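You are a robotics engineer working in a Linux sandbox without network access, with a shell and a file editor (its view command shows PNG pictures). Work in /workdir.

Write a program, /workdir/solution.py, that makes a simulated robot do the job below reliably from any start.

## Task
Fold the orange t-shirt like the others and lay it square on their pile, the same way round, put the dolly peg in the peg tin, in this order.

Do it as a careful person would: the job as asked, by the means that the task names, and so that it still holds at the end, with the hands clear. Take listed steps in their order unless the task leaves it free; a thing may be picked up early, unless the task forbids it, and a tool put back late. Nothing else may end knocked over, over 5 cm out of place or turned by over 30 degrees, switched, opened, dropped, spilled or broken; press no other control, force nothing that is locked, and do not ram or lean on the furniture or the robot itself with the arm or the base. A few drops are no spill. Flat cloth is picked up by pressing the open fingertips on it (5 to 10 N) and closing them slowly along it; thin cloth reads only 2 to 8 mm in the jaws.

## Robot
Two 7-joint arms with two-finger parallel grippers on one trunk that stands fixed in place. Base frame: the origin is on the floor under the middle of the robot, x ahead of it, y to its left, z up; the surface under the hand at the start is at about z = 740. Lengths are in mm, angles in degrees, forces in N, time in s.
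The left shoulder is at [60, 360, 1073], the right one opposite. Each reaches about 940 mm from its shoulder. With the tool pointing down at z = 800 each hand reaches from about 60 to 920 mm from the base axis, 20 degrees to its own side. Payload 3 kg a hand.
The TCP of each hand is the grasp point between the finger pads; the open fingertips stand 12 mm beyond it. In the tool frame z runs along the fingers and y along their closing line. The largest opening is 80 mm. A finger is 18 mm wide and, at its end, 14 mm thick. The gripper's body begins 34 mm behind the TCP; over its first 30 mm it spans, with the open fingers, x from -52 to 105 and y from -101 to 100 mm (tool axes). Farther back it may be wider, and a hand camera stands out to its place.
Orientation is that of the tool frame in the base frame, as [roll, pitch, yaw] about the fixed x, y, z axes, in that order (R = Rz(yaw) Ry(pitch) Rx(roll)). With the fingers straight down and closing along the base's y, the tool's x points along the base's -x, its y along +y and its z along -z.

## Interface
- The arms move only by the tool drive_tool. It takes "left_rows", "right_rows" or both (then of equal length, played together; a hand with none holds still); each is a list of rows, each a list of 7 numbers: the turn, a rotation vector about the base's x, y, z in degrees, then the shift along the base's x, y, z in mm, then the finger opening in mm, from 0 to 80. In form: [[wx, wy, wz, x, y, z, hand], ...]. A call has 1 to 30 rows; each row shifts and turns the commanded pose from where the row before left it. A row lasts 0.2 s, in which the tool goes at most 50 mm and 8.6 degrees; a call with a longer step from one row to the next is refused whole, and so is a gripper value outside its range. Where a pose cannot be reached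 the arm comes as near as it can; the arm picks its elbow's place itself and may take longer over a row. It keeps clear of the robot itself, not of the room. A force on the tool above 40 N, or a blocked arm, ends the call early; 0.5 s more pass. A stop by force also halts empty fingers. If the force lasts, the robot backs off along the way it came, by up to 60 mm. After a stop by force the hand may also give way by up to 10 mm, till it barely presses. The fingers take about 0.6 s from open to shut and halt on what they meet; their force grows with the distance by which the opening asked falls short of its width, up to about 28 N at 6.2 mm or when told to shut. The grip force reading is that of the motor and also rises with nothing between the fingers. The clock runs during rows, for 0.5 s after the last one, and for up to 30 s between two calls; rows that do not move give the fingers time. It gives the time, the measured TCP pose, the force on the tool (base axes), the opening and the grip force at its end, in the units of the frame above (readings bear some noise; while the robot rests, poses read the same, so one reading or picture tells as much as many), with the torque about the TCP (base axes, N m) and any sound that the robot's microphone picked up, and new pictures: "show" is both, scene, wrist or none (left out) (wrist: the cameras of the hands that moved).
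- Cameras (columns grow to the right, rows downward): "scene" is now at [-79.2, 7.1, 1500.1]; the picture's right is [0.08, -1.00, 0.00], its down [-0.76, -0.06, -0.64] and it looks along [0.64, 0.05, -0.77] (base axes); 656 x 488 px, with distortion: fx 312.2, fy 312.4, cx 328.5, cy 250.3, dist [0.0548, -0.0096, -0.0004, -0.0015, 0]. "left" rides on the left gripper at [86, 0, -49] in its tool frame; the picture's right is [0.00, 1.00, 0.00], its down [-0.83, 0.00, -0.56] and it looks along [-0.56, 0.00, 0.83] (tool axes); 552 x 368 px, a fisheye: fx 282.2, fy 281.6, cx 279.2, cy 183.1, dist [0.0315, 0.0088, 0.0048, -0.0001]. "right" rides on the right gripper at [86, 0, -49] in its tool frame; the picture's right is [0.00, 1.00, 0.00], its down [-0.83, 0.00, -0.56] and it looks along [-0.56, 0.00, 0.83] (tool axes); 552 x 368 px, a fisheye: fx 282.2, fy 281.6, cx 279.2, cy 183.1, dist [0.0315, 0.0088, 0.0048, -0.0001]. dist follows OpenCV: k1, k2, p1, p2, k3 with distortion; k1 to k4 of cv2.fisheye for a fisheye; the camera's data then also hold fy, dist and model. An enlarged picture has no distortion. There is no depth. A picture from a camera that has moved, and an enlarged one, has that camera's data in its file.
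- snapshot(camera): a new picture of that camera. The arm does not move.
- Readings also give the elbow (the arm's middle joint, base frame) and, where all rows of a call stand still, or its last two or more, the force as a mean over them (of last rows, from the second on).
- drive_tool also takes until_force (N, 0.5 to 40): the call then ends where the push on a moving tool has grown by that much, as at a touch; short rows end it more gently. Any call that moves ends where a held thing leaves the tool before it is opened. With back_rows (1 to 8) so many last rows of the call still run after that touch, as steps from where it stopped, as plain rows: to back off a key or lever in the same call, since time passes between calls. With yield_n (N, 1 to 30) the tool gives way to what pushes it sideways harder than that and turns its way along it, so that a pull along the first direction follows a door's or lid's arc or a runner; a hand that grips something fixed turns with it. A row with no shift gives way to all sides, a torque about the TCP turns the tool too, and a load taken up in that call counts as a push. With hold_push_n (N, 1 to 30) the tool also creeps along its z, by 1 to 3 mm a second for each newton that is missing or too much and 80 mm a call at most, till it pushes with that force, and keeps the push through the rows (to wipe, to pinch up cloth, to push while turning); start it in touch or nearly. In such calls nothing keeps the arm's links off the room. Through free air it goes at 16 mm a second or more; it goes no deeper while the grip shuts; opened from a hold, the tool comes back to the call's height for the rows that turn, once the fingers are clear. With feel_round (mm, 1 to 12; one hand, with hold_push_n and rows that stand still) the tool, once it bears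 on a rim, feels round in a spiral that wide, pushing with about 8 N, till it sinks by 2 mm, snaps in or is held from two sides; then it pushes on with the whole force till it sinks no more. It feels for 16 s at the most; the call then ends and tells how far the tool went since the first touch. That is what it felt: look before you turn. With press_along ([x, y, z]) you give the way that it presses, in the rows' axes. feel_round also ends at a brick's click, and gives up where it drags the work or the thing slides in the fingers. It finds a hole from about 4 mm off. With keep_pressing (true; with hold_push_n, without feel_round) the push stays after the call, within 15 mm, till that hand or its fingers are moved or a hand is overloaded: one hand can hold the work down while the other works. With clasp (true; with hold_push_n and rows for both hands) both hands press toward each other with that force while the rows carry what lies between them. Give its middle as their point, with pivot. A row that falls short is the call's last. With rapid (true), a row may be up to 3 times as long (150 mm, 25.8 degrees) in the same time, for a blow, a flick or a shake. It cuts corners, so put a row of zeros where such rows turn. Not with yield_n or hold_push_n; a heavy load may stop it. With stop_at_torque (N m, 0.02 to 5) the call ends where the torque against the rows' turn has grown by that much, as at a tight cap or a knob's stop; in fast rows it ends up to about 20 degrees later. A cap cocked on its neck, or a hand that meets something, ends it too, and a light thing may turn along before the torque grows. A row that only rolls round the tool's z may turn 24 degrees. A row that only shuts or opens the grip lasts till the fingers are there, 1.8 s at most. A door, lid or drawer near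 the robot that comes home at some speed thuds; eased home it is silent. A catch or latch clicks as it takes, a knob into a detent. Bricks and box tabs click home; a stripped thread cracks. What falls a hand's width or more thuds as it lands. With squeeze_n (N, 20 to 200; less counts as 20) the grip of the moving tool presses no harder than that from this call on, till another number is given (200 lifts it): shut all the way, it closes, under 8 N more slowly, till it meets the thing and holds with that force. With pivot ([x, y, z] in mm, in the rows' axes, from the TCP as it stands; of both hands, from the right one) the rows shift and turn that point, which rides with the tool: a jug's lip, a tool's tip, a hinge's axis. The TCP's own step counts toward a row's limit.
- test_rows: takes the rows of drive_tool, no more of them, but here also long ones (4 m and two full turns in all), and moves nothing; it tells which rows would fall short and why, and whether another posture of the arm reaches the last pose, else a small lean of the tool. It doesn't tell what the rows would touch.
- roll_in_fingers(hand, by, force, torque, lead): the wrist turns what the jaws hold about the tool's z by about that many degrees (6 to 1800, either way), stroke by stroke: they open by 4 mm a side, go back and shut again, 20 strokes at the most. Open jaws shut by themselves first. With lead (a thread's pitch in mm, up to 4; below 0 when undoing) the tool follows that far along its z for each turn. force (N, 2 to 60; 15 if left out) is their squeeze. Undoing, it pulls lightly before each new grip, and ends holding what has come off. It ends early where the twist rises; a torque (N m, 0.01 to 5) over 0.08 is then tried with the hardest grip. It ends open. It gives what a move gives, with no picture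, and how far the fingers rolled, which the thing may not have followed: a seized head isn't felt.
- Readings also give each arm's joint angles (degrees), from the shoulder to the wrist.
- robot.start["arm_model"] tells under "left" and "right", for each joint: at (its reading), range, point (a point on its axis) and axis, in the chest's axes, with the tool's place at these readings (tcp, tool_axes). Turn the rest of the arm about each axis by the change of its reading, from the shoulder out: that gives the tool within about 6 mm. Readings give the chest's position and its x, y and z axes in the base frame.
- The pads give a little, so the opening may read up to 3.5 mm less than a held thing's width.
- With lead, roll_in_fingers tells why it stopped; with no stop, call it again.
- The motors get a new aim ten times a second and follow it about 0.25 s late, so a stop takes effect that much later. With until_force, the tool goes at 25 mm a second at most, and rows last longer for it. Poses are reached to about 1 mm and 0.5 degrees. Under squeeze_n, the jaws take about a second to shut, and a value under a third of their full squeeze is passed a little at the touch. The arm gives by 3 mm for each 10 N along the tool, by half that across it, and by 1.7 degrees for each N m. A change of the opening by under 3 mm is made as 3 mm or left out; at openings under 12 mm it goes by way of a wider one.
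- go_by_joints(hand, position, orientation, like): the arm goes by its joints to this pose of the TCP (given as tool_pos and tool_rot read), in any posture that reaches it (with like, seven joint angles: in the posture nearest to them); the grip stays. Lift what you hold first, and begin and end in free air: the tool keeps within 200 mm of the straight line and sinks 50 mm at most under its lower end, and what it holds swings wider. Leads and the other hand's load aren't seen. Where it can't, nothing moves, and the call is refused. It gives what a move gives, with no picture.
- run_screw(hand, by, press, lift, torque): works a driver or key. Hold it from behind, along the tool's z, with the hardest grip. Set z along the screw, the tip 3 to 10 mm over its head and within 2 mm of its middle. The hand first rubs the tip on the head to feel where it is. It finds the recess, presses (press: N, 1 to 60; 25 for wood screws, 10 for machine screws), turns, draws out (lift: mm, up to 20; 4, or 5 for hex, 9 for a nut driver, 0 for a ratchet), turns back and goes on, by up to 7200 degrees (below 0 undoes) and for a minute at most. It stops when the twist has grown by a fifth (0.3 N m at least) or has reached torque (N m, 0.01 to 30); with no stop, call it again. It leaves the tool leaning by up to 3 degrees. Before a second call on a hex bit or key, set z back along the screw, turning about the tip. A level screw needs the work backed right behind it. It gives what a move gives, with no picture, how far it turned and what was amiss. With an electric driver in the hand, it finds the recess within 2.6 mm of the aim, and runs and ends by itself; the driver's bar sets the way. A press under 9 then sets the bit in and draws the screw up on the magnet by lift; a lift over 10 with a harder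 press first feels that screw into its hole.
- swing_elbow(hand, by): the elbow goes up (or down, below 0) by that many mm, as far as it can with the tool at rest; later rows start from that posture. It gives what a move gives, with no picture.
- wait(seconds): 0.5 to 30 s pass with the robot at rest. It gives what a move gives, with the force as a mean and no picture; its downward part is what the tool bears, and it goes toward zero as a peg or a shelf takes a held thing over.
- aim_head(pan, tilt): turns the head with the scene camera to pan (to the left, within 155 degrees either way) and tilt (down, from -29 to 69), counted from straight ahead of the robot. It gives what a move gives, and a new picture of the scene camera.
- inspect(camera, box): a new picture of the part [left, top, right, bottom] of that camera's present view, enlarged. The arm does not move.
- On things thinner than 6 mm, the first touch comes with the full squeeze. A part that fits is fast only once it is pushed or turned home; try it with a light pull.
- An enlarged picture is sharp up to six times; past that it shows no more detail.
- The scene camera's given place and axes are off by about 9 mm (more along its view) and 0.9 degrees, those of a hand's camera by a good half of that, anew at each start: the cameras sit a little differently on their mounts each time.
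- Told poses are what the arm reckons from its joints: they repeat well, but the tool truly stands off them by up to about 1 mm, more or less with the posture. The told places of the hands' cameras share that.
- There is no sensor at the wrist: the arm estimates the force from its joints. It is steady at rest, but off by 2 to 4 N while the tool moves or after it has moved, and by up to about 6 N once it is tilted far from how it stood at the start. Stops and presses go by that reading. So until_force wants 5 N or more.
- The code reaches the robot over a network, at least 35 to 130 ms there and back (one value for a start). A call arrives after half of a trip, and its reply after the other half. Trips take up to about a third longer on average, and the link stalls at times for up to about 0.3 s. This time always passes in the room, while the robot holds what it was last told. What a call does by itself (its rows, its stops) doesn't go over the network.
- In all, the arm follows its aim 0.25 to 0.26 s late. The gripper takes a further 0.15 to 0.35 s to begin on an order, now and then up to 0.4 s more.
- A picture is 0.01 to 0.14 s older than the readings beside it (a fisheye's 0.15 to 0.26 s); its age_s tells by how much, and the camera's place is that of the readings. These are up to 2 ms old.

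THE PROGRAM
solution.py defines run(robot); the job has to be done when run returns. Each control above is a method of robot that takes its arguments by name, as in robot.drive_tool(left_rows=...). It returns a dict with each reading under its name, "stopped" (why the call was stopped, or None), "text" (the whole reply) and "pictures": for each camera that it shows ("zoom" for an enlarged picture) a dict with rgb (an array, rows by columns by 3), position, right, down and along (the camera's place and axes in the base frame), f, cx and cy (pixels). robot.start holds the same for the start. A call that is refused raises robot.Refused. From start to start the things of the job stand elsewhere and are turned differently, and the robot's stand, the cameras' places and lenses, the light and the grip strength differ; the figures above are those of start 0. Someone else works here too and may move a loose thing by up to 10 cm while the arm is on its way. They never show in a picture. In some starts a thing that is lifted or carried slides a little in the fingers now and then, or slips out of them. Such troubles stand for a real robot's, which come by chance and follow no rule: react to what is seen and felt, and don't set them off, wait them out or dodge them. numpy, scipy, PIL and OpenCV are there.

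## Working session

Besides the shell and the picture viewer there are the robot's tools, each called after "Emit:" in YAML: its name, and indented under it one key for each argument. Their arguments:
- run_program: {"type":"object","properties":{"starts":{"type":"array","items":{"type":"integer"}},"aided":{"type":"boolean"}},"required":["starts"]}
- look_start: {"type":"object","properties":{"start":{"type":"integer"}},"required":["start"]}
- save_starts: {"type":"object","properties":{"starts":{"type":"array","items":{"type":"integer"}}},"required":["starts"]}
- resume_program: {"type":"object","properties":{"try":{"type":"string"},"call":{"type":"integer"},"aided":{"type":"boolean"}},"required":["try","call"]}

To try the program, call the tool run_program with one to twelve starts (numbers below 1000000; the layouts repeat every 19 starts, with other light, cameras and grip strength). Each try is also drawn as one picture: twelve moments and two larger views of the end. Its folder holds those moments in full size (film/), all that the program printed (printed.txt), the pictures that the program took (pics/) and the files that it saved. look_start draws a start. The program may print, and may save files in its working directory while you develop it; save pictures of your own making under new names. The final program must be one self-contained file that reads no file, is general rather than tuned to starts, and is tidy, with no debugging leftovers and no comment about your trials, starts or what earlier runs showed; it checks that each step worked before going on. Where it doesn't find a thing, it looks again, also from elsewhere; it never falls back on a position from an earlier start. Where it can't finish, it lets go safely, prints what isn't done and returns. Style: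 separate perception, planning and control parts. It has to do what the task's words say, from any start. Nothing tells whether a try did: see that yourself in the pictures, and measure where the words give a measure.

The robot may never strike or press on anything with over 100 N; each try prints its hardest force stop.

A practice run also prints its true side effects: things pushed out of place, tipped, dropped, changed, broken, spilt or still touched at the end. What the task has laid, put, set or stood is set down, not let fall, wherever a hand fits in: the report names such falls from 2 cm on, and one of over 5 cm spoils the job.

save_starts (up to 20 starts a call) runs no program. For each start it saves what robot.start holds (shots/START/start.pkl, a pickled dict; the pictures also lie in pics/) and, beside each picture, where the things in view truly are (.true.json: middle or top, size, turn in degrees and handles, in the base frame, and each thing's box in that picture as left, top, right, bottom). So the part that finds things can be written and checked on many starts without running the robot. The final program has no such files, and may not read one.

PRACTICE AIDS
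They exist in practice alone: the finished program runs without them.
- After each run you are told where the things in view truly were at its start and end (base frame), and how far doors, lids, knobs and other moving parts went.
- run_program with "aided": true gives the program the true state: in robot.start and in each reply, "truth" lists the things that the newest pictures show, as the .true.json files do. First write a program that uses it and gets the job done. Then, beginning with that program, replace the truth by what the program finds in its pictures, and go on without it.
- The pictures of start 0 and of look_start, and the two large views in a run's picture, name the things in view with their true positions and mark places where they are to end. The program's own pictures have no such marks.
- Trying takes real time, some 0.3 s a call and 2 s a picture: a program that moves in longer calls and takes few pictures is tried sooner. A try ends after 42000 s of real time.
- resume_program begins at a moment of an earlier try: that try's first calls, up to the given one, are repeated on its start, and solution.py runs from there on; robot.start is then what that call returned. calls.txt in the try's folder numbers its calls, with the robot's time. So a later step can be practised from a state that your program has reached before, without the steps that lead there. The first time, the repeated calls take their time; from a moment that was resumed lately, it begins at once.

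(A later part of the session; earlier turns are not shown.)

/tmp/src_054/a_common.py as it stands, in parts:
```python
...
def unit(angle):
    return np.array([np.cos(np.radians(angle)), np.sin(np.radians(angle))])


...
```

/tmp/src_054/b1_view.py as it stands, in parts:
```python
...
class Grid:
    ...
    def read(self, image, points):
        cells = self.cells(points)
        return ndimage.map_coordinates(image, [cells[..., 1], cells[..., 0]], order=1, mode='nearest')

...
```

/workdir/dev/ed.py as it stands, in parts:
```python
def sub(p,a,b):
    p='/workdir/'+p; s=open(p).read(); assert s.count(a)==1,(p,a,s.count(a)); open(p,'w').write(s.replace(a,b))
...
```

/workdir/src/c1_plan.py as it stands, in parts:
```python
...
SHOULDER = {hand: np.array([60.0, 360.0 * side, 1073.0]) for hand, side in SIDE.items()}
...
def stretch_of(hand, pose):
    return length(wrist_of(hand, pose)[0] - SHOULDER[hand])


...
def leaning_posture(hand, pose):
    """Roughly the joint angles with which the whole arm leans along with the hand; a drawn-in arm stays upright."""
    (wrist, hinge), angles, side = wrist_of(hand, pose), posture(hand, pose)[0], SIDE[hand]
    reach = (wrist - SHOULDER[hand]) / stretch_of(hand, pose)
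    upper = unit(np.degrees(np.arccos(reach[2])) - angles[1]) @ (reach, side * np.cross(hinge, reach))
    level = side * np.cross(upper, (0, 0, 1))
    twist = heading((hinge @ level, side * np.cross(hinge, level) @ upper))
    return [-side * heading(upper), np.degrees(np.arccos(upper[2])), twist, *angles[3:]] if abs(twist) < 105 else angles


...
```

```bash
cd /workdir && cat src/e2_fold.py && cat dev/t20.py && cat dev/gaps.py && ls -ld --time-style=full-iso runs/05[0-9]* runs/06* | tail -70
```

```text
class Folding:
    """Folds the spread shirt to the size of those on the pile: both sides onto its back, then in half."""

    def __init__(self, bench, pile):
        self.bench, self.arms, self.eyes, self.table = bench, bench.arms, bench.eyes, bench.table
        self.pile = pile

    def run(self, cloth, frame):
        """Gives the frame of the folded shirt, with x toward its collar."""
        strip, collar = self.fold_sides(cloth, frame)
        if np.any(np.abs(strip.size - (SHIRT_LENGTH, self.pile.size[1])) > 30) or strip.fullness < 0.79:
            raise Setback("the shirt's sides are not folded in straight")
        self.halve(strip, collar)
        return Frame(strip.frame.to_table((strip.size[0] / 3, 0)), strip.frame.angle)

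    def fold_sides(self, cloth, frame):
        """Turn both sides onto the back, first the one whose sleeve is spread less; gives the strip and its collar."""
        half_width, flat = self.pile.size[1] / 2, frame.from_table(cloth.outline)
        first = -1 if flat[:, 1].max() > 25 - flat[:, 1].min() else 1
        for side, other_half in ((first, HEM[1] - 4), (-first, half_width - HEM_INSET + 3)):
            for _ in range(4):
                skew = side * (other_half - reach_out(cloth.outline, frame, 370, -side))
                frame = Frame(frame.origin, frame.angle + heading((370, skew)))
                flap = plan_flap(cloth.outline, frame, side, half_width, flat)
                if not flap:
                    break
                with self.bench.trying():
                    self.turn_over(flap)
                cloth = Cloth(self.eyes.look('right', frame.to_table((SHIRT_LENGTH / 2, 0)), 280, TABLE + 8))
                collar, miss = find_collar(cloth.outline, frame)
                if miss > 8:
                    raise Setback('the shirt has been dragged out of shape')
                frame = Frame(collar.origin, frame.angle)
        return Slab(cloth.outline, frame.angle), frame.origin

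    def turn_over(self, flap):
        yaws = {hand: self.arms.pose(hand)[3] for hand in HANDS}
        plans = (plan_flap_hand(flap, FLAP_DEPTH + deeper, swivel, self.table, yaws)
                 for swivel, depths in ((60, (0, 8, 16, 26, 38)), (90, (16, 26, 38, 50))) for deeper in depths)
        for hand, pinch, last in itertools.islice(filter(None, plans), 3):
            self.arms.pinch({hand: pinch}, thickness=2)
            if self.arms.holds(hand):
                self.arms.carry({hand: plan_arch(self.arms.pose(hand), last, flap.arch)})
                self.arms.release({hand: flap.edge.inward}, width=25.0)
                return
        raise Setback('a side of the shirt could not be pinched')

    def halve(self, strip, collar):
        """Carry the shoulders over to the hem, a little away from the pile: the upper half slides toward it later."""
        edges = shoulder_edges(strip)
        for room in (1.4 * ARM_ROOM, 1.9 * ARM_ROOM):
            with self.bench.trying():
                plans = (plan_two_pinches(edges, self.table, swivel, room, width=44.0, tilt=4.0) for swivel in (0, 30))
                self.arms.pinch_both(next(filter(None, plans), []), thickness=3)
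                break
            self.arms.travel({})
        else:
            raise Setback("the shirt's shoulders could not be pinched")
        offset = 13 * np.sign(self.pile.frame.from_table(strip.frame.origin)[1])
        self.arms.carry(plan_halving(strip, collar, offset, self.arms.poses(), self.table))
        self.arms.release(dict.fromkeys(HANDS, strip.frame.angle), width=25.0)


class Stacking:
    """Slides the folded shirt beside the pile, draws it up onto the pile by its edge and squares it there."""

    GAP, ALL_LAYERS = 100.0, 5.8

    def __init__(self, bench):
        self.bench, self.arms, self.eyes, self.table = bench, bench.arms, bench.eyes, bench.table
        point = self.table.find_pile()
        self.hand = 'left' if point[1] > 0 else 'right'
        self.pile = self.look_at_pile(point)

    def look_at_pile(self, point):
        sight = self.eyes.look(self.hand, point, 230, PILE_TOP - 4, height=440)
        return Slab(find_blob(sight.green, sight.grid, (25e3, 7e4), 'the pile of shirts')).collar_first()

    def look_at_shirt(self, frame, floor):
        """The folded shirt near a frame: its cloth and its shape."""
        cloth = Cloth(self.eyes.look(self.hand, frame.origin, 200, floor + 14, height=440))
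        return cloth, Slab(cloth.outline, frame.angle)

    def judge(self, cloth, shirt, slack, on_pile=False):
        """The pile's top looks a little smaller than the pile is, and a shirt gets wider as it is drawn onto it."""
        faults = faults_of_fold(cloth, shirt, self.pile.size + ((9, 7) if on_pile else (11, 0)), slack)
        if faults:
            raise Setback('the shirt is not folded neatly: ' + ', '.join(faults))
        return shirt

    def run(self, frame, slack):
        shirt = self.judge(*self.look_at_shirt(frame, TABLE), 1.0)
        self.pile = pile = self.look_at_pile(self.pile.frame.origin)
        side = np.sign(pile.frame.from_table(shirt.frame.origin)[1])
        beside = Frame(pile.frame.to_table((0, side * (pile.size[1] + self.GAP))), pile.frame.angle)
        for depth in (44, 54, 62):
            shirt = self.judge(*self.bring_to(beside, shirt), slack)
            if self.draw_up(shirt, side, depth):
                return self.square(shirt, -side, min(slack + 0.5, 1.0))
            shirt = self.look_at_shirt(shirt.frame, TABLE)[1]
        raise Setback('the folded shirt could not be pinched through all its layers')

    def bring_to(self, goal, shirt):
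        """Slide the shirt over the table till it lies near a frame; gives how it is last seen."""
        for _ in range(3):
            turn = np.clip(wrap(goal.angle - shirt.frame.angle), -100, 100)
            then = Frame(goal.origin, shirt.frame.angle + turn)
            first, last = (frame.to_table((-12, 0)) for frame in (shirt.frame, then))
            self.push(first, last - first, shirt.frame.angle + 90, turn, TABLE, jaws=OPEN, force=8, step=20)
            cloth, shirt = self.look_at_shirt(then, TABLE)
            off = [*goal.from_table(shirt.frame.origin), wrap(shirt.frame.angle - goal.angle)]
            if np.all(np.abs(off) < (12, 25, 4)):
                break
        return cloth, shirt

    def square(self, before, pinched, slack):
        """Smooth the side that was pinched, push lagging corners into place and see that the shirt lies neatly."""
        pile = self.pile.frame
        cloth, shirt = self.look_at_shirt(pile, PILE_TOP)
        for side, least in ((pinched, 0), (-pinched, 12), (pinched, 12)):
            spot, shift = plan_squaring(shirt, before, pile, side)
            if length(shift) >= least:
                way = heading(shift)
                self.push(spot, shift + 3 * unit(way), way, 0.0, PILE_TOP, jaws=20.0, force=6, step=8)
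                cloth, shirt = self.look_at_shirt(pile, PILE_TOP)
        if edge_offset(self.judge(cloth, shirt, slack, on_pile=True), self.pile) > 24:
            raise Setback('the shirt does not lie square on the pile')

    def push(self, spot, shift, across, turn, floor, jaws, force, step):
        """Press the fingers on the folded shirt, side by side across a direction, and shift and turn them."""
        arms, hand = self.arms, self.hand
        middle = (yaw_middle(hand, spot) + yaw_middle(hand, spot + shift) - turn) / 2
        yaw = middle + wrap(across - middle, 180)
        arms.jaws[hand] = jaws
        arms.travel({hand: eased(hand, make_pose(spot, floor + 27, yaw))})
        arms.drive({hand: [[0.0] * 6 + [jaws]] * 8}, hold_push_n=force)
        arms.follow({hand: [eased(hand, make_pose(spot + shift, min(arms.pose(hand)[2], floor + 21), yaw + turn))]},
                    step=step, rest=1, hold_push_n=force)

    def draw_up(self, shirt, side, depth):
        """Pinch the side that faces the pile and, if all layers are in the fingers, draw the shirt onto the pile."""
        hand, frame = self.hand, shirt.frame
        spot = frame.to_table((-8, -side * (reach_out(shirt.outline, frame, -8, -side) - depth)))
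        closing = frame.angle + 90 * side
        self.arms.pinch({hand: plan_upright_pinch(hand, spot, closing, width=depth + 16.0, tilt=7.5)}, thickness=6)
        whole = self.arms.opening(hand) > self.ALL_LAYERS
        if whole:
            self.arms.carry({hand: plan_drawing_up(self.arms.pose(hand), frame, self.pile.frame, side)}, step=30)
        self.arms.release({hand: closing + 180}, width=40.0)
        return whole


class PegPutting:
    """Puts the dolly peg in its tin."""

    def __init__(self, bench):
        self.bench, self.arms, self.eyes, self.table = bench, bench.arms, bench.eyes, bench.table

    def run(self):
        for attempt in range(4):
            with self.bench.trying():
                if attempt:
                    self.table = self.eyes.survey()
                return self.work()
        raise Setback('the dolly peg is not in its tin')

    def work(self):
        """Move the peg till it is seen lying in the tin."""
        peg_place = tin_place = self.table.find_tin()
        with suppress(Setback):
            peg_place = self.table.find_peg()
        for _ in range(10):
            tin, peg = self.look_at_tin(tin_place), self.search(peg_place, tin_place)
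            if lies_in(peg, tin):
                return
            self.table.leave_out(peg.corners((PEG_LENGTH + 40, PEG_WIDTH + 40)), tin.frame.corners(tin.size + 60))
            move = plan_peg_move(peg, tin, self.table)
            hand, first, last = move or plan_peg_shove(peg, tin, self.table)
            with self.bench.trying():
                if move:
                    self.take(hand, first)
                    self.bring(hand, first, last, tin)
                else:
                    self.shove(hand, first, last)
            peg_place, tin_place = self.arms.pose(hand)[:2], tin.frame.origin
        raise Setback('the dolly peg does not come to lie in its tin')

    def search(self, *likely):
        """The peg as seen from right above: at one of the likely places, or else anywhere on the table."""
        others = Grid((390, -650), (800, 600), 200.0).points
        others = sorted(others[self.table.inset(others) > 0], key=lambda point: length(point - likely[0]))
        for place in (*likely, *others):
            with self.bench.trying():
                peg = self.look_at_peg(place)
                return peg if length(peg.origin - place) < 70 else self.look_at_peg(peg.origin)
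        raise Setback('the dolly peg is nowhere on the table')

    def look(self, point, z):
        sight = self.eyes.look('left' if point[1] > 0 else 'right', point, 190, z, height=380)
        self.table.update(sight)
        return sight

    def look_at_tin(self, point):
        sight = self.look(point, TIN_RIM)
        return Slab(find_blob(sight.yellow, sight.grid, (6e3, 4e4), 'the peg tin'))

    def look_at_peg(self, point):
        sight = self.look(point, TABLE + PEG_WIDTH / 2)
        masks = [sight.wood & (sight.greenness < limit) for limit in (0.13, 0.10, 0.08)]
        return find_peg(masks, sight.bare | sight.yellow, sight.grid)

    def shove(self, hand, first, last):
        """Bring the nearly shut fingers down along their length, push with them and draw them back up."""
        back = np.r_[-65 * tool_axes(first)[:, 2], np.zeros(3)]
        self.arms.jaws[hand] = 4.0
        self.arms.travel({hand: first + back})
        for pose in (first, last):
            self.arms.follow({hand: [pose]}, step=6, until_force=8)
        self.arms.follow({hand: [self.arms.pose(hand) + back]})

    def take(self, hand, pose):
        self.arms.jaws[hand] = PEG_OPENING
        self.arms.travel({hand: at_height(pose, pose[2] + 34)})
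        self.arms.follow({hand: [pose]}, step=6, until_force=8)
        self.arms.jaws[hand] = 0.0
        self.arms.drive({hand: [[0.0] * 7]})
        if abs(self.arms.opening(hand) - PEG_WIDTH) > 7:
            self.open_and_rise(hand)
            raise Setback('the fingers have missed the peg')

    def bring(self, hand, first, last, tin):
        """Carry the peg to a pose and set it down; if that is in the tin and the tin has gone, carry it back."""
        self.arms.carry({hand: plan_peg_way(hand, first, last, self.table)})
        if tin.beyond(last[:2]) < 0:
            if not is_in_place(tin, self.eyes.glance(hand, tin.frame.origin, 130, TIN_RIM)):
                first, last = last, first
                self.arms.carry({hand: plan_peg_way(hand, first, last, self.table)})
        self.arms.follow({hand: [last]}, step=6, until_force=6)
        self.open_and_rise(hand)

    def open_and_rise(self, hand):
        self.arms.jaws[hand] = PEG_OPENING
        self.arms.drive({hand: [[0, 0, 0, 0, 0, up, PEG_OPENING] for up in (0, 0, 20, 45)]})


def put_shirt_on_pile(bench):
    """Spread, fold and stack the shirt; whenever the outcome is not neat, begin again from where it lies."""
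    stacking, spreading = Stacking(bench), Spreading(bench)
    with bench.trying():
        spreading.open_up(bench.table.find_shirt())
    for attempt in range(12):
        with bench.trying():
            return stacking.run(Folding(bench, stacking.pile).run(*spreading.run()), slack=min(0.2 * attempt, 1.0))
        if bench.arms.reading['t'] > PATIENCE:
            break
    raise Setback('the orange shirt does not lie neatly folded on the pile')


def run(robot):
    try:
        bench = Bench(robot)
    except Setback as setback:
        print(f'Not done: neither the shirt nor the peg, because {setback}')
        return
    for step in (put_shirt_on_pile, lambda bench: PegPutting(bench).run()):
        try:
            step(bench)
        except Setback as setback:
            bench.let_go()
            print(f'Not done: {setback}')
            with suppress(Setback):
                bench.table = bench.eyes.survey()
    with suppress(Setback):
        bench.arms.travel({})
# shoulder pinch and halving without cloth: effect of the asked posture
def joints_of(robot, r, h):
    m = robot.start['arm_model'][h]
    Rm, t, out = np.eye(3), np.zeros(3), []
    for at, point, axis, q in zip(m['at'], m['point'], m['axis'], r[h + '_joint angles']):
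        p, a = Rm @ np.array(point) + t, Rm @ np.array(axis)
        out.append((p + r['chest position'], a))
        Q = Rotation.from_rotvec(a / length(a) * (q - at), degrees=True).as_matrix()
        Rm, t = Q @ Rm, Q @ (t - p) + p
    return out
class Free:
    def overreach(self, p): return -100
    def clearance(self, p, tall=False): return np.full(len(p), 500.)
CASES = {(740, 235): [[442, 41, 752, -86, -5, 9], [456, -94, 752, 94, -3, -9]], (774, 2): [[351, -355, 752, -67, -11, 15], [400, -456, 752, 113, 3, -18]], (650, -79): [[319, -361, 752, -73, -9, 16], [352, -484, 752, 107, 2, -18]], (602, 137): [[347, -162, 752, -72, -9, 16], [383, -281, 752, 108, 1, -16]], (760, 419): [[442, 65, 752, -89, -4, 18], [431, -35, 752, 91, -4, -18]], (803, 255): [[385, -156, 752, -74, -9, 16], [420, -266, 752, 106, 1, -18]], (754, 283): [[369, -29, 752, -63, -9, 9], [421, -144, 752, 117, 3, -15]], (718, 358): [[312, 142, 752, -96, -2, 18], [290, 37, 752, 84, -6, -17]], (760, 307): [[439, -9, 752, -84, -6, 17], [439, -109, 752, 96, -2, -18]], (762, 455): [[343, 148, 752, -90, -4, 18], [333, 31, 752, 90, -4, -15]]}

SWING_LOG = 0
def run(robot):
    arms = Arms(Spy(robot))
    peg = [t for t in robot.start['truth'] if t['name'] == 'dolly peg'][0]['centre'][:2]
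    l, r_ = CASES[min(CASES, key=lambda k: length(np.subtract(k, peg)))]
    def show(tag):
        r = arms.reading; J = {h: joints_of(robot, r, h) for h in HANDS}; B = {}
        for h in HANDS:
            w, a = J[h][5]; a = -a * SIDE[h]
            B[h] = np.vstack([np.linspace(r[h + '_elbow'], w + 80 * a, 5), w, arm_balls(h, arms.pose(h))[6:]])
        log('   ##', tag, 'true', R(gap_between(*B.values())), *['%s%s in %d' % (h[0], R(r[h + '_joint angles']), -SIDE[h] * (J[h][5][0] - wrist_of(h, arms.pose(h))[0])[1]) for h in HANDS], 'wrists', R(length(J['left'][5][0] - J['right'][5][0])), 'gap', R(arm_gap(arms.poses())))
    for close in (1,):
        log('## CASE', close, '-', l, r_)
        try:
            arms.jaws = dict.fromkeys(HANDS, 44.)
            G = {h: np.array(p, float) for h, p in zip(HANDS, (l, r_))}
            F = Frame((G['left'] + G['right'])[:2] / 2, l[3] + 90)
            arms.travel({'right': plan_look('right', F.to_table((210, 0)), 520, 30)})
            if close: arms.close_in({h: Pinch(p, 0, 0, 0) for h, p in G.items()}); show('upri ')
            arms.travel({h: at_height(p, 805) for h, p in G.items()}); show('over ')
            arms.follow({h: [at_height(p, 763)] for h, p in G.items()}, step=6); show('low  ')
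            for h in HANDS if close else ():
                arms.rise([h], HOP_Z); show('re'); arms.follow({h: [at_height(G[h], 805)]}); arms.follow({h: [at_height(G[h], 763)]}, step=6)
            strip = Slab(F.to_table(np.concatenate([np.linspace(a, b, 200) for a, b in (((-20, 85), (410, 85)), ((410, 85), (410, -85)), ((410, -85), (-20, -85)), ((-20, -85), (-20, 85)))])), F.angle)
            W = plan_halving(strip, F.origin, 13, arms.poses(), Free())
            for k in range(7):
                arms.follow({h: [W[h][k]] for h in HANDS}); show('way%d' % k)
        except Setback as e: log('## SETBACK', e)
    arms.travel({'right': plan_look('right', F.to_table((310, 0)), 440, 30)})
import sys,glob,re
for f in sorted(glob.glob(f'/workdir/runs/{sys.argv[1]}_*/log.txt')):
    print('\n'+f.split('/')[3],end='')
    for l in open(f):
        if '## CASE' in l: print('\n ',*l.split()[2:4],end=': ')
        elif 'SETBACK' in l or 'REFUSED' in l: print(l.strip()[:110],end=' ')
        elif 'SHORT' in l: print('SHORT',end=' ')
        elif '##' in l:
            j=[eval(x) for x in re.findall(r'\[.*?\]',l)]; w=l.split()
            print('%s %s(j3 %d/%d j5 %d/%d)'%(w[1],w[3],j[0][2],j[1][2],j[0][4],j[1][4]) if w[1] in('upri','low','way0') else '%s %s'%(w[1],w[3]),end=' ')
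drwxr-xr-x 4 agent agent 4096 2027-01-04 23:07:09.832227716 +0000 runs/050_start305
drwxr-xr-x 4 agent agent 4096 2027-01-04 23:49:40.576113165 +0000 runs/051_start315
drwxr-xr-x 4 agent agent 4096 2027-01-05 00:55:53.295934755 +0000 runs/051_start316
drwxr-xr-x 4 agent agent 4096 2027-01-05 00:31:52.023999481 +0000 runs/051_start317
drwxr-xr-x 4 agent agent 4096 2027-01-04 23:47:41.828118498 +0000 runs/051_start318
drwxr-xr-x 4 agent agent 4096 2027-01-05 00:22:56.684023522 +0000 runs/051_start319
drwxr-xr-x 4 agent agent 4096 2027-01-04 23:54:05.940101248 +0000 runs/051_start320
drwxr-xr-x 4 agent agent 4096 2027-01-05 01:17:13.815877248 +0000 runs/051_start321
drwxr-xr-x 4 agent agent 4096 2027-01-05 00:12:17.148052243 +0000 runs/051_start322
drwxr-xr-x 4 agent agent 4096 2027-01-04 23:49:43.124113051 +0000 runs/051_start323
drwxr-xr-x 4 agent agent 4096 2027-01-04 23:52:51.636104585 +0000 runs/051_start324
drwxr-xr-x 4 agent agent 4096 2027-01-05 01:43:23.851806739 +0000 runs/052_start303
drwxr-xr-x 4 agent agent 4096 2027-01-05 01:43:33.895806288 +0000 runs/052_start305
drwxr-xr-x 4 agent agent 4096 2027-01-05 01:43:26.011806642 +0000 runs/052_start307
drwxr-xr-x 4 agent agent 4096 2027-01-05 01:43:37.983806105 +0000 runs/052_start309
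drwxr-xr-x 4 agent agent 4096 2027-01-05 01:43:37.515806126 +0000 runs/052_start311
drwxr-xr-x 4 agent agent 4096 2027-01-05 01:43:22.743806789 +0000 runs/052_start313
drwxr-xr-x 4 agent agent 4096 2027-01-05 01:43:25.907806647 +0000 runs/052_start315
drwxr-xr-x 4 agent agent 4096 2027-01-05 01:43:26.307806629 +0000 runs/052_start317
drwxr-xr-x 4 agent agent 4096 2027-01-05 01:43:38.147806097 +0000 runs/052_start319
drwxr-xr-x 4 agent agent 4096 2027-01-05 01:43:26.311806629 +0000 runs/052_start320
drwxr-xr-x 4 agent agent 4096 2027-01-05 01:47:26.631795836 +0000 runs/053_start303
drwxr-xr-x 4 agent agent 4096 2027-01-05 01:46:53.943797304 +0000 runs/053_start305
drwxr-xr-x 4 agent agent 4096 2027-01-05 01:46:13.307799129 +0000 runs/053_start309
drwxr-xr-x 4 agent agent 4096 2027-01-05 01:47:44.663795027 +0000 runs/053_start315
drwxr-xr-x 4 agent agent 4096 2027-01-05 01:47:01.883796948 +0000 runs/053_start319
drwxr-xr-x 4 agent agent 4096 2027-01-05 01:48:45.471792296 +0000 runs/053_start320
drwxr-xr-x 4 agent agent 4096 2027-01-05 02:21:37.223703747 +0000 runs/054_start325
drwxr-xr-x 4 agent agent 4096 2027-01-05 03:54:02.599454710 +0000 runs/054_start326
drwxr-xr-x 4 agent agent 4096 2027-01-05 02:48:04.571632461 +0000 runs/054_start327
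drwxr-xr-x 4 agent agent 4096 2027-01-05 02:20:43.891706142 +0000 runs/054_start328
drwxr-xr-x 4 agent agent 4096 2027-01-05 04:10:29.131410406 +0000 runs/054_start329
drwxr-xr-x 4 agent agent 4096 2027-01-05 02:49:28.707628682 +0000 runs/054_start330
drwxr-xr-x 4 agent agent 4096 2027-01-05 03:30:32.935518016 +0000 runs/054_start331
drwxr-xr-x 4 agent agent 4096 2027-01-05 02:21:05.915705153 +0000 runs/054_start332
drwxr-xr-x 4 agent agent 4096 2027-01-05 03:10:02.219573286 +0000 runs/054_start333
drwxr-xr-x 4 agent agent 4096 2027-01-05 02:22:03.135702583 +0000 runs/054_start334
drwxr-xr-x 4 agent agent 4096 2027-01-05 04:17:07.039392536 +0000 runs/055_start329
drwxr-xr-x 4 agent agent 4096 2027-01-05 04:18:51.291387854 +0000 runs/056_start329
drwxr-xr-x 4 agent agent 4096 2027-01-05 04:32:22.271351434 +0000 runs/057_start327
drwxr-xr-x 4 agent agent 4096 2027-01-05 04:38:20.159335362 +0000 runs/058_start326
drwxr-xr-x 4 agent agent 4096 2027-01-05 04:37:28.047337702 +0000 runs/058_start328
drwxr-xr-x 4 agent agent 4096 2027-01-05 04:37:29.467337638 +0000 runs/058_start329
drwxr-xr-x 4 agent agent 4096 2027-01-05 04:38:22.431335260 +0000 runs/058_start331
drwxr-xr-x 4 agent agent 4096 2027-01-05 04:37:28.251337693 +0000 runs/058_start332
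drwxr-xr-x 4 agent agent 4096 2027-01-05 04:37:28.995337660 +0000 runs/058_start333
drwxr-xr-x 4 agent agent 4096 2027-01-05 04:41:33.699326670 +0000 runs/059_start326
drwxr-xr-x 4 agent agent 4096 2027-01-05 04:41:30.279326824 +0000 runs/059_start328
drwxr-xr-x 4 agent agent 4096 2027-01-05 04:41:33.627326673 +0000 runs/059_start329
drwxr-xr-x 4 agent agent 4096 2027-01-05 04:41:33.847326664 +0000 runs/059_start331
drwxr-xr-x 4 agent agent 4096 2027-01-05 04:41:31.883326752 +0000 runs/059_start332
drwxr-xr-x 4 agent agent 4096 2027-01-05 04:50:19.291303066 +0000 runs/060_start326
drwxr-xr-x 4 agent agent 4096 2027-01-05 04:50:16.699303183 +0000 runs/060_start328
drwxr-xr-x 4 agent agent 4096 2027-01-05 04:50:24.579302829 +0000 runs/060_start329
drwxr-xr-x 4 agent agent 4096 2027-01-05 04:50:17.903303129 +0000 runs/060_start330
drwxr-xr-x 4 agent agent 4096 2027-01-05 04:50:23.407302882 +0000 runs/060_start331
drwxr-xr-x 4 agent agent 4096 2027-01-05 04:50:25.551302785 +0000 runs/060_start332
drwxr-xr-x 4 agent agent 4096 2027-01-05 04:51:34.443299691 +0000 runs/061_start326
drwxr-xr-x 4 agent agent 4096 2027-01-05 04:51:35.835299629 +0000 runs/061_start327
drwxr-xr-x 4 agent agent 4096 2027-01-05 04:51:33.223299746 +0000 runs/061_start328
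drwxr-xr-x 4 agent agent 4096 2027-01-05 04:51:34.071299708 +0000 runs/061_start330
drwxr-xr-x 4 agent agent 4096 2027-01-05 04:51:34.639299683 +0000 runs/061_start334
```

```bash
cd /workdir && python - <<'E'
exec(open('dev/ed.py').read())
sub('src/c1_plan.py','''    reach = (wrist - SHOULDER[hand]) / stretch_of(hand, pose)
    upper = unit(''','''    if angles[1] < 6:
        return angles
    reach = (wrist - SHOULDER[hand]) / stretch_of(hand, pose)
    upper = unit(''')
sub('src/c1_plan.py',''' *angles[3:]] if abs(twist) < 105 else angles''',''' *angles[3:]]''')
E
sed -n 72,86p src/c1_plan.py; grep -n "def plan_two_pinches" -A32 src/c1_plan.py; grep -n "def plan_halving" -A32 src/c2_fold.py; sh dev/mk.sh dev/t20.py; python dev/gaps.py 060
```

```text
def leaning_posture(hand, pose):
    """Roughly the joint angles with which the whole arm leans along with the hand; a drawn-in arm stays upright."""
    (wrist, hinge), angles, side = wrist_of(hand, pose), posture(hand, pose)[0], SIDE[hand]
    if angles[1] < 6:
        return angles
    reach = (wrist - SHOULDER[hand]) / stretch_of(hand, pose)
    upper = unit(np.degrees(np.arccos(reach[2])) - angles[1]) @ (reach, side * np.cross(hinge, reach))
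    level = side * np.cross(upper, (0, 0, 1))
    twist = heading((hinge @ level, side * np.cross(hinge, level) @ upper))
    return [-side * heading(upper), np.degrees(np.arccos(upper[2])), twist, *angles[3:]]


def arm_balls(hand, pose):
219:def plan_two_pinches(edges, table, swivel, room=ARM_ROOM, width=PINCH_WIDTH, **style):
220-    """Ever deeper pinches of two edges by the left and the right hand, with the cameras turned outward."""
221-    outward = {hand: wrap(heading(edges[0].point - edges[1].point) - 90) - 90 * side for hand, side in SIDE.items()}
222-    plans = []
223-    for depth in (width - 14, width - 6, width + 2):
224-        lefts, rights = (
225-            [pinch for pinch in possible_pinches(hand, edge, depth, table, outward[hand], swivel, width=width, **style)
226-             if abs(pinch.pose[3] - outward[hand]) < 90] for hand, edge in zip(HANDS, edges))
227-        balls = [arm_balls('right', right.pose) for right in rights]
228-        options = []
229-        for left in lefts:
230-            own = arm_balls('left', left.pose)
231-            options += [(left.cost + right.cost + 2 * max(room - gap, 0), left, right)
232-                        for right, others in zip(rights, balls) if (gap := gap_between(own, others)) > 14]
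233-        if not options:
234-            break
235-        plans.append(dict(zip(HANDS, cheapest(options))))
236-    return plans
237-
238-
239-def plan_lane(table):
240-    """Where to spread the shirt: the frame's origin is at the collar and its x runs to the hem."""
241-    def along_lane(shape):
242-        points = np.concatenate([np.linspace(a, b, 5) for a, b in zip(shape, np.roll(shape, -1, 0))])
243-        return points * (-1, 1) + (SHIRT_LENGTH, 0)
244-
245-    def lack(have, want):
246-        return np.maximum(want - have, 0) ** 2
247-
248-    origins = Grid((220, -650), (620, 450), 10.0).points.reshape(-1, 1, 2)
249-    best = []
250-    for angle in range(-30, 31, 3):
251-        trunk, whole = (origins + turned(along_lane(shape), angle) for shape in (TRUNK, SHIRT))
67:def plan_halving(strip, collar, offset, poses, table, pull=60.0, beyond=40.0):
68-    """The hands' ways: they pull the shirt toward its collar, then carry the shoulders over to just beyond the hem.
69-
70-    The collar is to end by that offset to the left of the hem's middle.
71-    """
72-    frame = strip.frame
73-    places = {hand: frame.from_table(pose[:2]) for hand, pose in poses.items()}
74-    hem_middle = np.mean([side * reach_out(strip.outline, frame, strip.size[0] / 2 - 30, side) for side in (1, -1)])
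75-    between = np.mean(list(places.values()), 0)[1]
76-    aside = hem_middle + offset - np.clip(frame.from_table(collar)[1], between - 12, between + 12)
77-    ways = {hand: [] for hand in HANDS}
78-    for share, z in ((0, 45), (0.07, 85), (0.25, 140), (0.51, 180), (0.77, 140), (0.96, 75), (1, 38)):
79-        level = {hand: make_pose(frame.to_table((x - pull + share * (beyond - 2 * x), y + share * aside)),
80-                                 TABLE + z, poses[hand][3]) for hand, (x, y) in places.items()}
81-        for hand, pose in parted(level, 58.0 - 40.0 * share, lean=3.0).items():
82-            ways[hand].append(plan_letting_go(hand, pose, table))
83-    return ways
84-
85-
86-def plan_drawing_up(first, shirt, pile, side):
87-    """The way on which a hand lifts the folded shirt's edge over the pile and draws the rest up after it."""
88-    end = pile.to_table(shirt.from_table(first[:2]) - (0, 13 * side))
89-    yaw, way = first[3] + wrap(pile.angle - shirt.angle), length(first[:2] - end)
90-    return [make_pose(end + (first[:2] - end) * left / way, PILE_TOP + z, yaw)
91-            for left, z in ((way + 10, 28), (way - 5, 86), (68, 86), (12, 54), (0, 30))]
92-
93-
94-def plan_squaring(shirt, before, pile, side):
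95-    """Where to press and how to push a corner at the fold, to give the shirt on the pile the shape it had before."""
96-    diagonal = unit(135 * side)
97-    want, have = (outline[np.argsort(outline @ diagonal)[-15:]].mean(0)
98-                  for outline in (before.frame.from_table(before.outline), pile.from_table(shirt.outline)))
99-    return pile.to_table(have - 36 * diagonal), turned(np.clip(want - have, (-30, -7), (30, 7)), pile.angle)
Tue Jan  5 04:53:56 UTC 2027

060_start326
  0 -: over 49 low 51(j3 -4/-4 j5 -4/46) way0 58(j3 -3/-12 j5 -4/31) way1 60 way2 53 way3 33 way4 16 way5 8 way6 12 
  1 -: upri 42(j3 -8/6 j5 2/31) over 48 low 51(j3 -8/8 j5 2/38) re 34 re 64 way0 60(j3 -6/1 j5 1/26) way1 59 way2 54 way3 36 way4 18 way5 14 way6 20 
060_start328
  0 -: over 42 low 59(j3 0/-8 j5 -11/80) way0 53(j3 5/-18 j5 -9/41) way1 49 way2 32 way3 22 way4 6 way5 5 way6 23 
  1 -: upri 35(j3 -1/-12 j5 0/47) over 42 low 59(j3 0/-5 j5 -1/81) re 35 re 52 way0 56(j3 5/-16 j5 1/41) way1 46 way2 32 way3 24 way4 4 way5 3 way6 21 
060_start329
  0 -: over 5 low 11(j3 28/9 j5 0/78) way0 52(j3 48/14 j5 -2/101) way1 44 way2 51 way3 36 way4 35 way5 31 way6 28 
  1 -: upri 39(j3 42/38 j5 -3/-2) over 38 low 38(j3 26/24 j5 -6/-5) re 53 re 54 way0 54(j3 46/38 j5 -10/-9) way1 55 way2 53 way3 40 way4 42 way5 41 way6 44 
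060_start330
  0 -: over 39 low 51(j3 2/-6 j5 0/74) way0 61(j3 7/-8 j5 2/65) way1 60 way2 42 way3 18 way4 21 way5 12 way6 26 
  1 -: upri 34(j3 3/25 j5 -1/49) over 35 low 43(j3 2/30 j5 -2/58) re 16 re 55 way0 63(j3 8/31 j5 -1/57) way1 35 way2 25 way3 34 way4 31 way5 23 way6 20 
060_start331
  0 -: over 12 low 14(j3 -5/6 j5 -12/63) way0 23(j3 5/6 j5 -10/60) way1 31 way2 31 way3 23 way4 24 way5 33 way6 28 
  1 -: upri 53(j3 -5/59 j5 -1/-3) over 55 low 53(j3 -4/34 j5 0/-11) re 46 re 66 way0 57(j3 5/48 j5 1/-11) way1 57 way2 52 way3 41 way4 45 way5 40 way6 34 
060_start332
  0 -: over 40 low 44(j3 -130/40 j5 -115/60) way0 47(j3 -113/52 j5 -66/46) way1 50 way2 52 way3 40 way4 30 way5 42 way6 39 
  1 -: REFUSED go_by_joints it found no way there; nothing moved upri 40(j3 -100/17 j5 -48/0) over 39 low 44(j3 -136/10 j5 -120/2) re 51 re 10 way0 37(j3 -46/17 j5 60/0) way1 52 way2 54 way3 41 way4 18 way5 31 way6 32 
```

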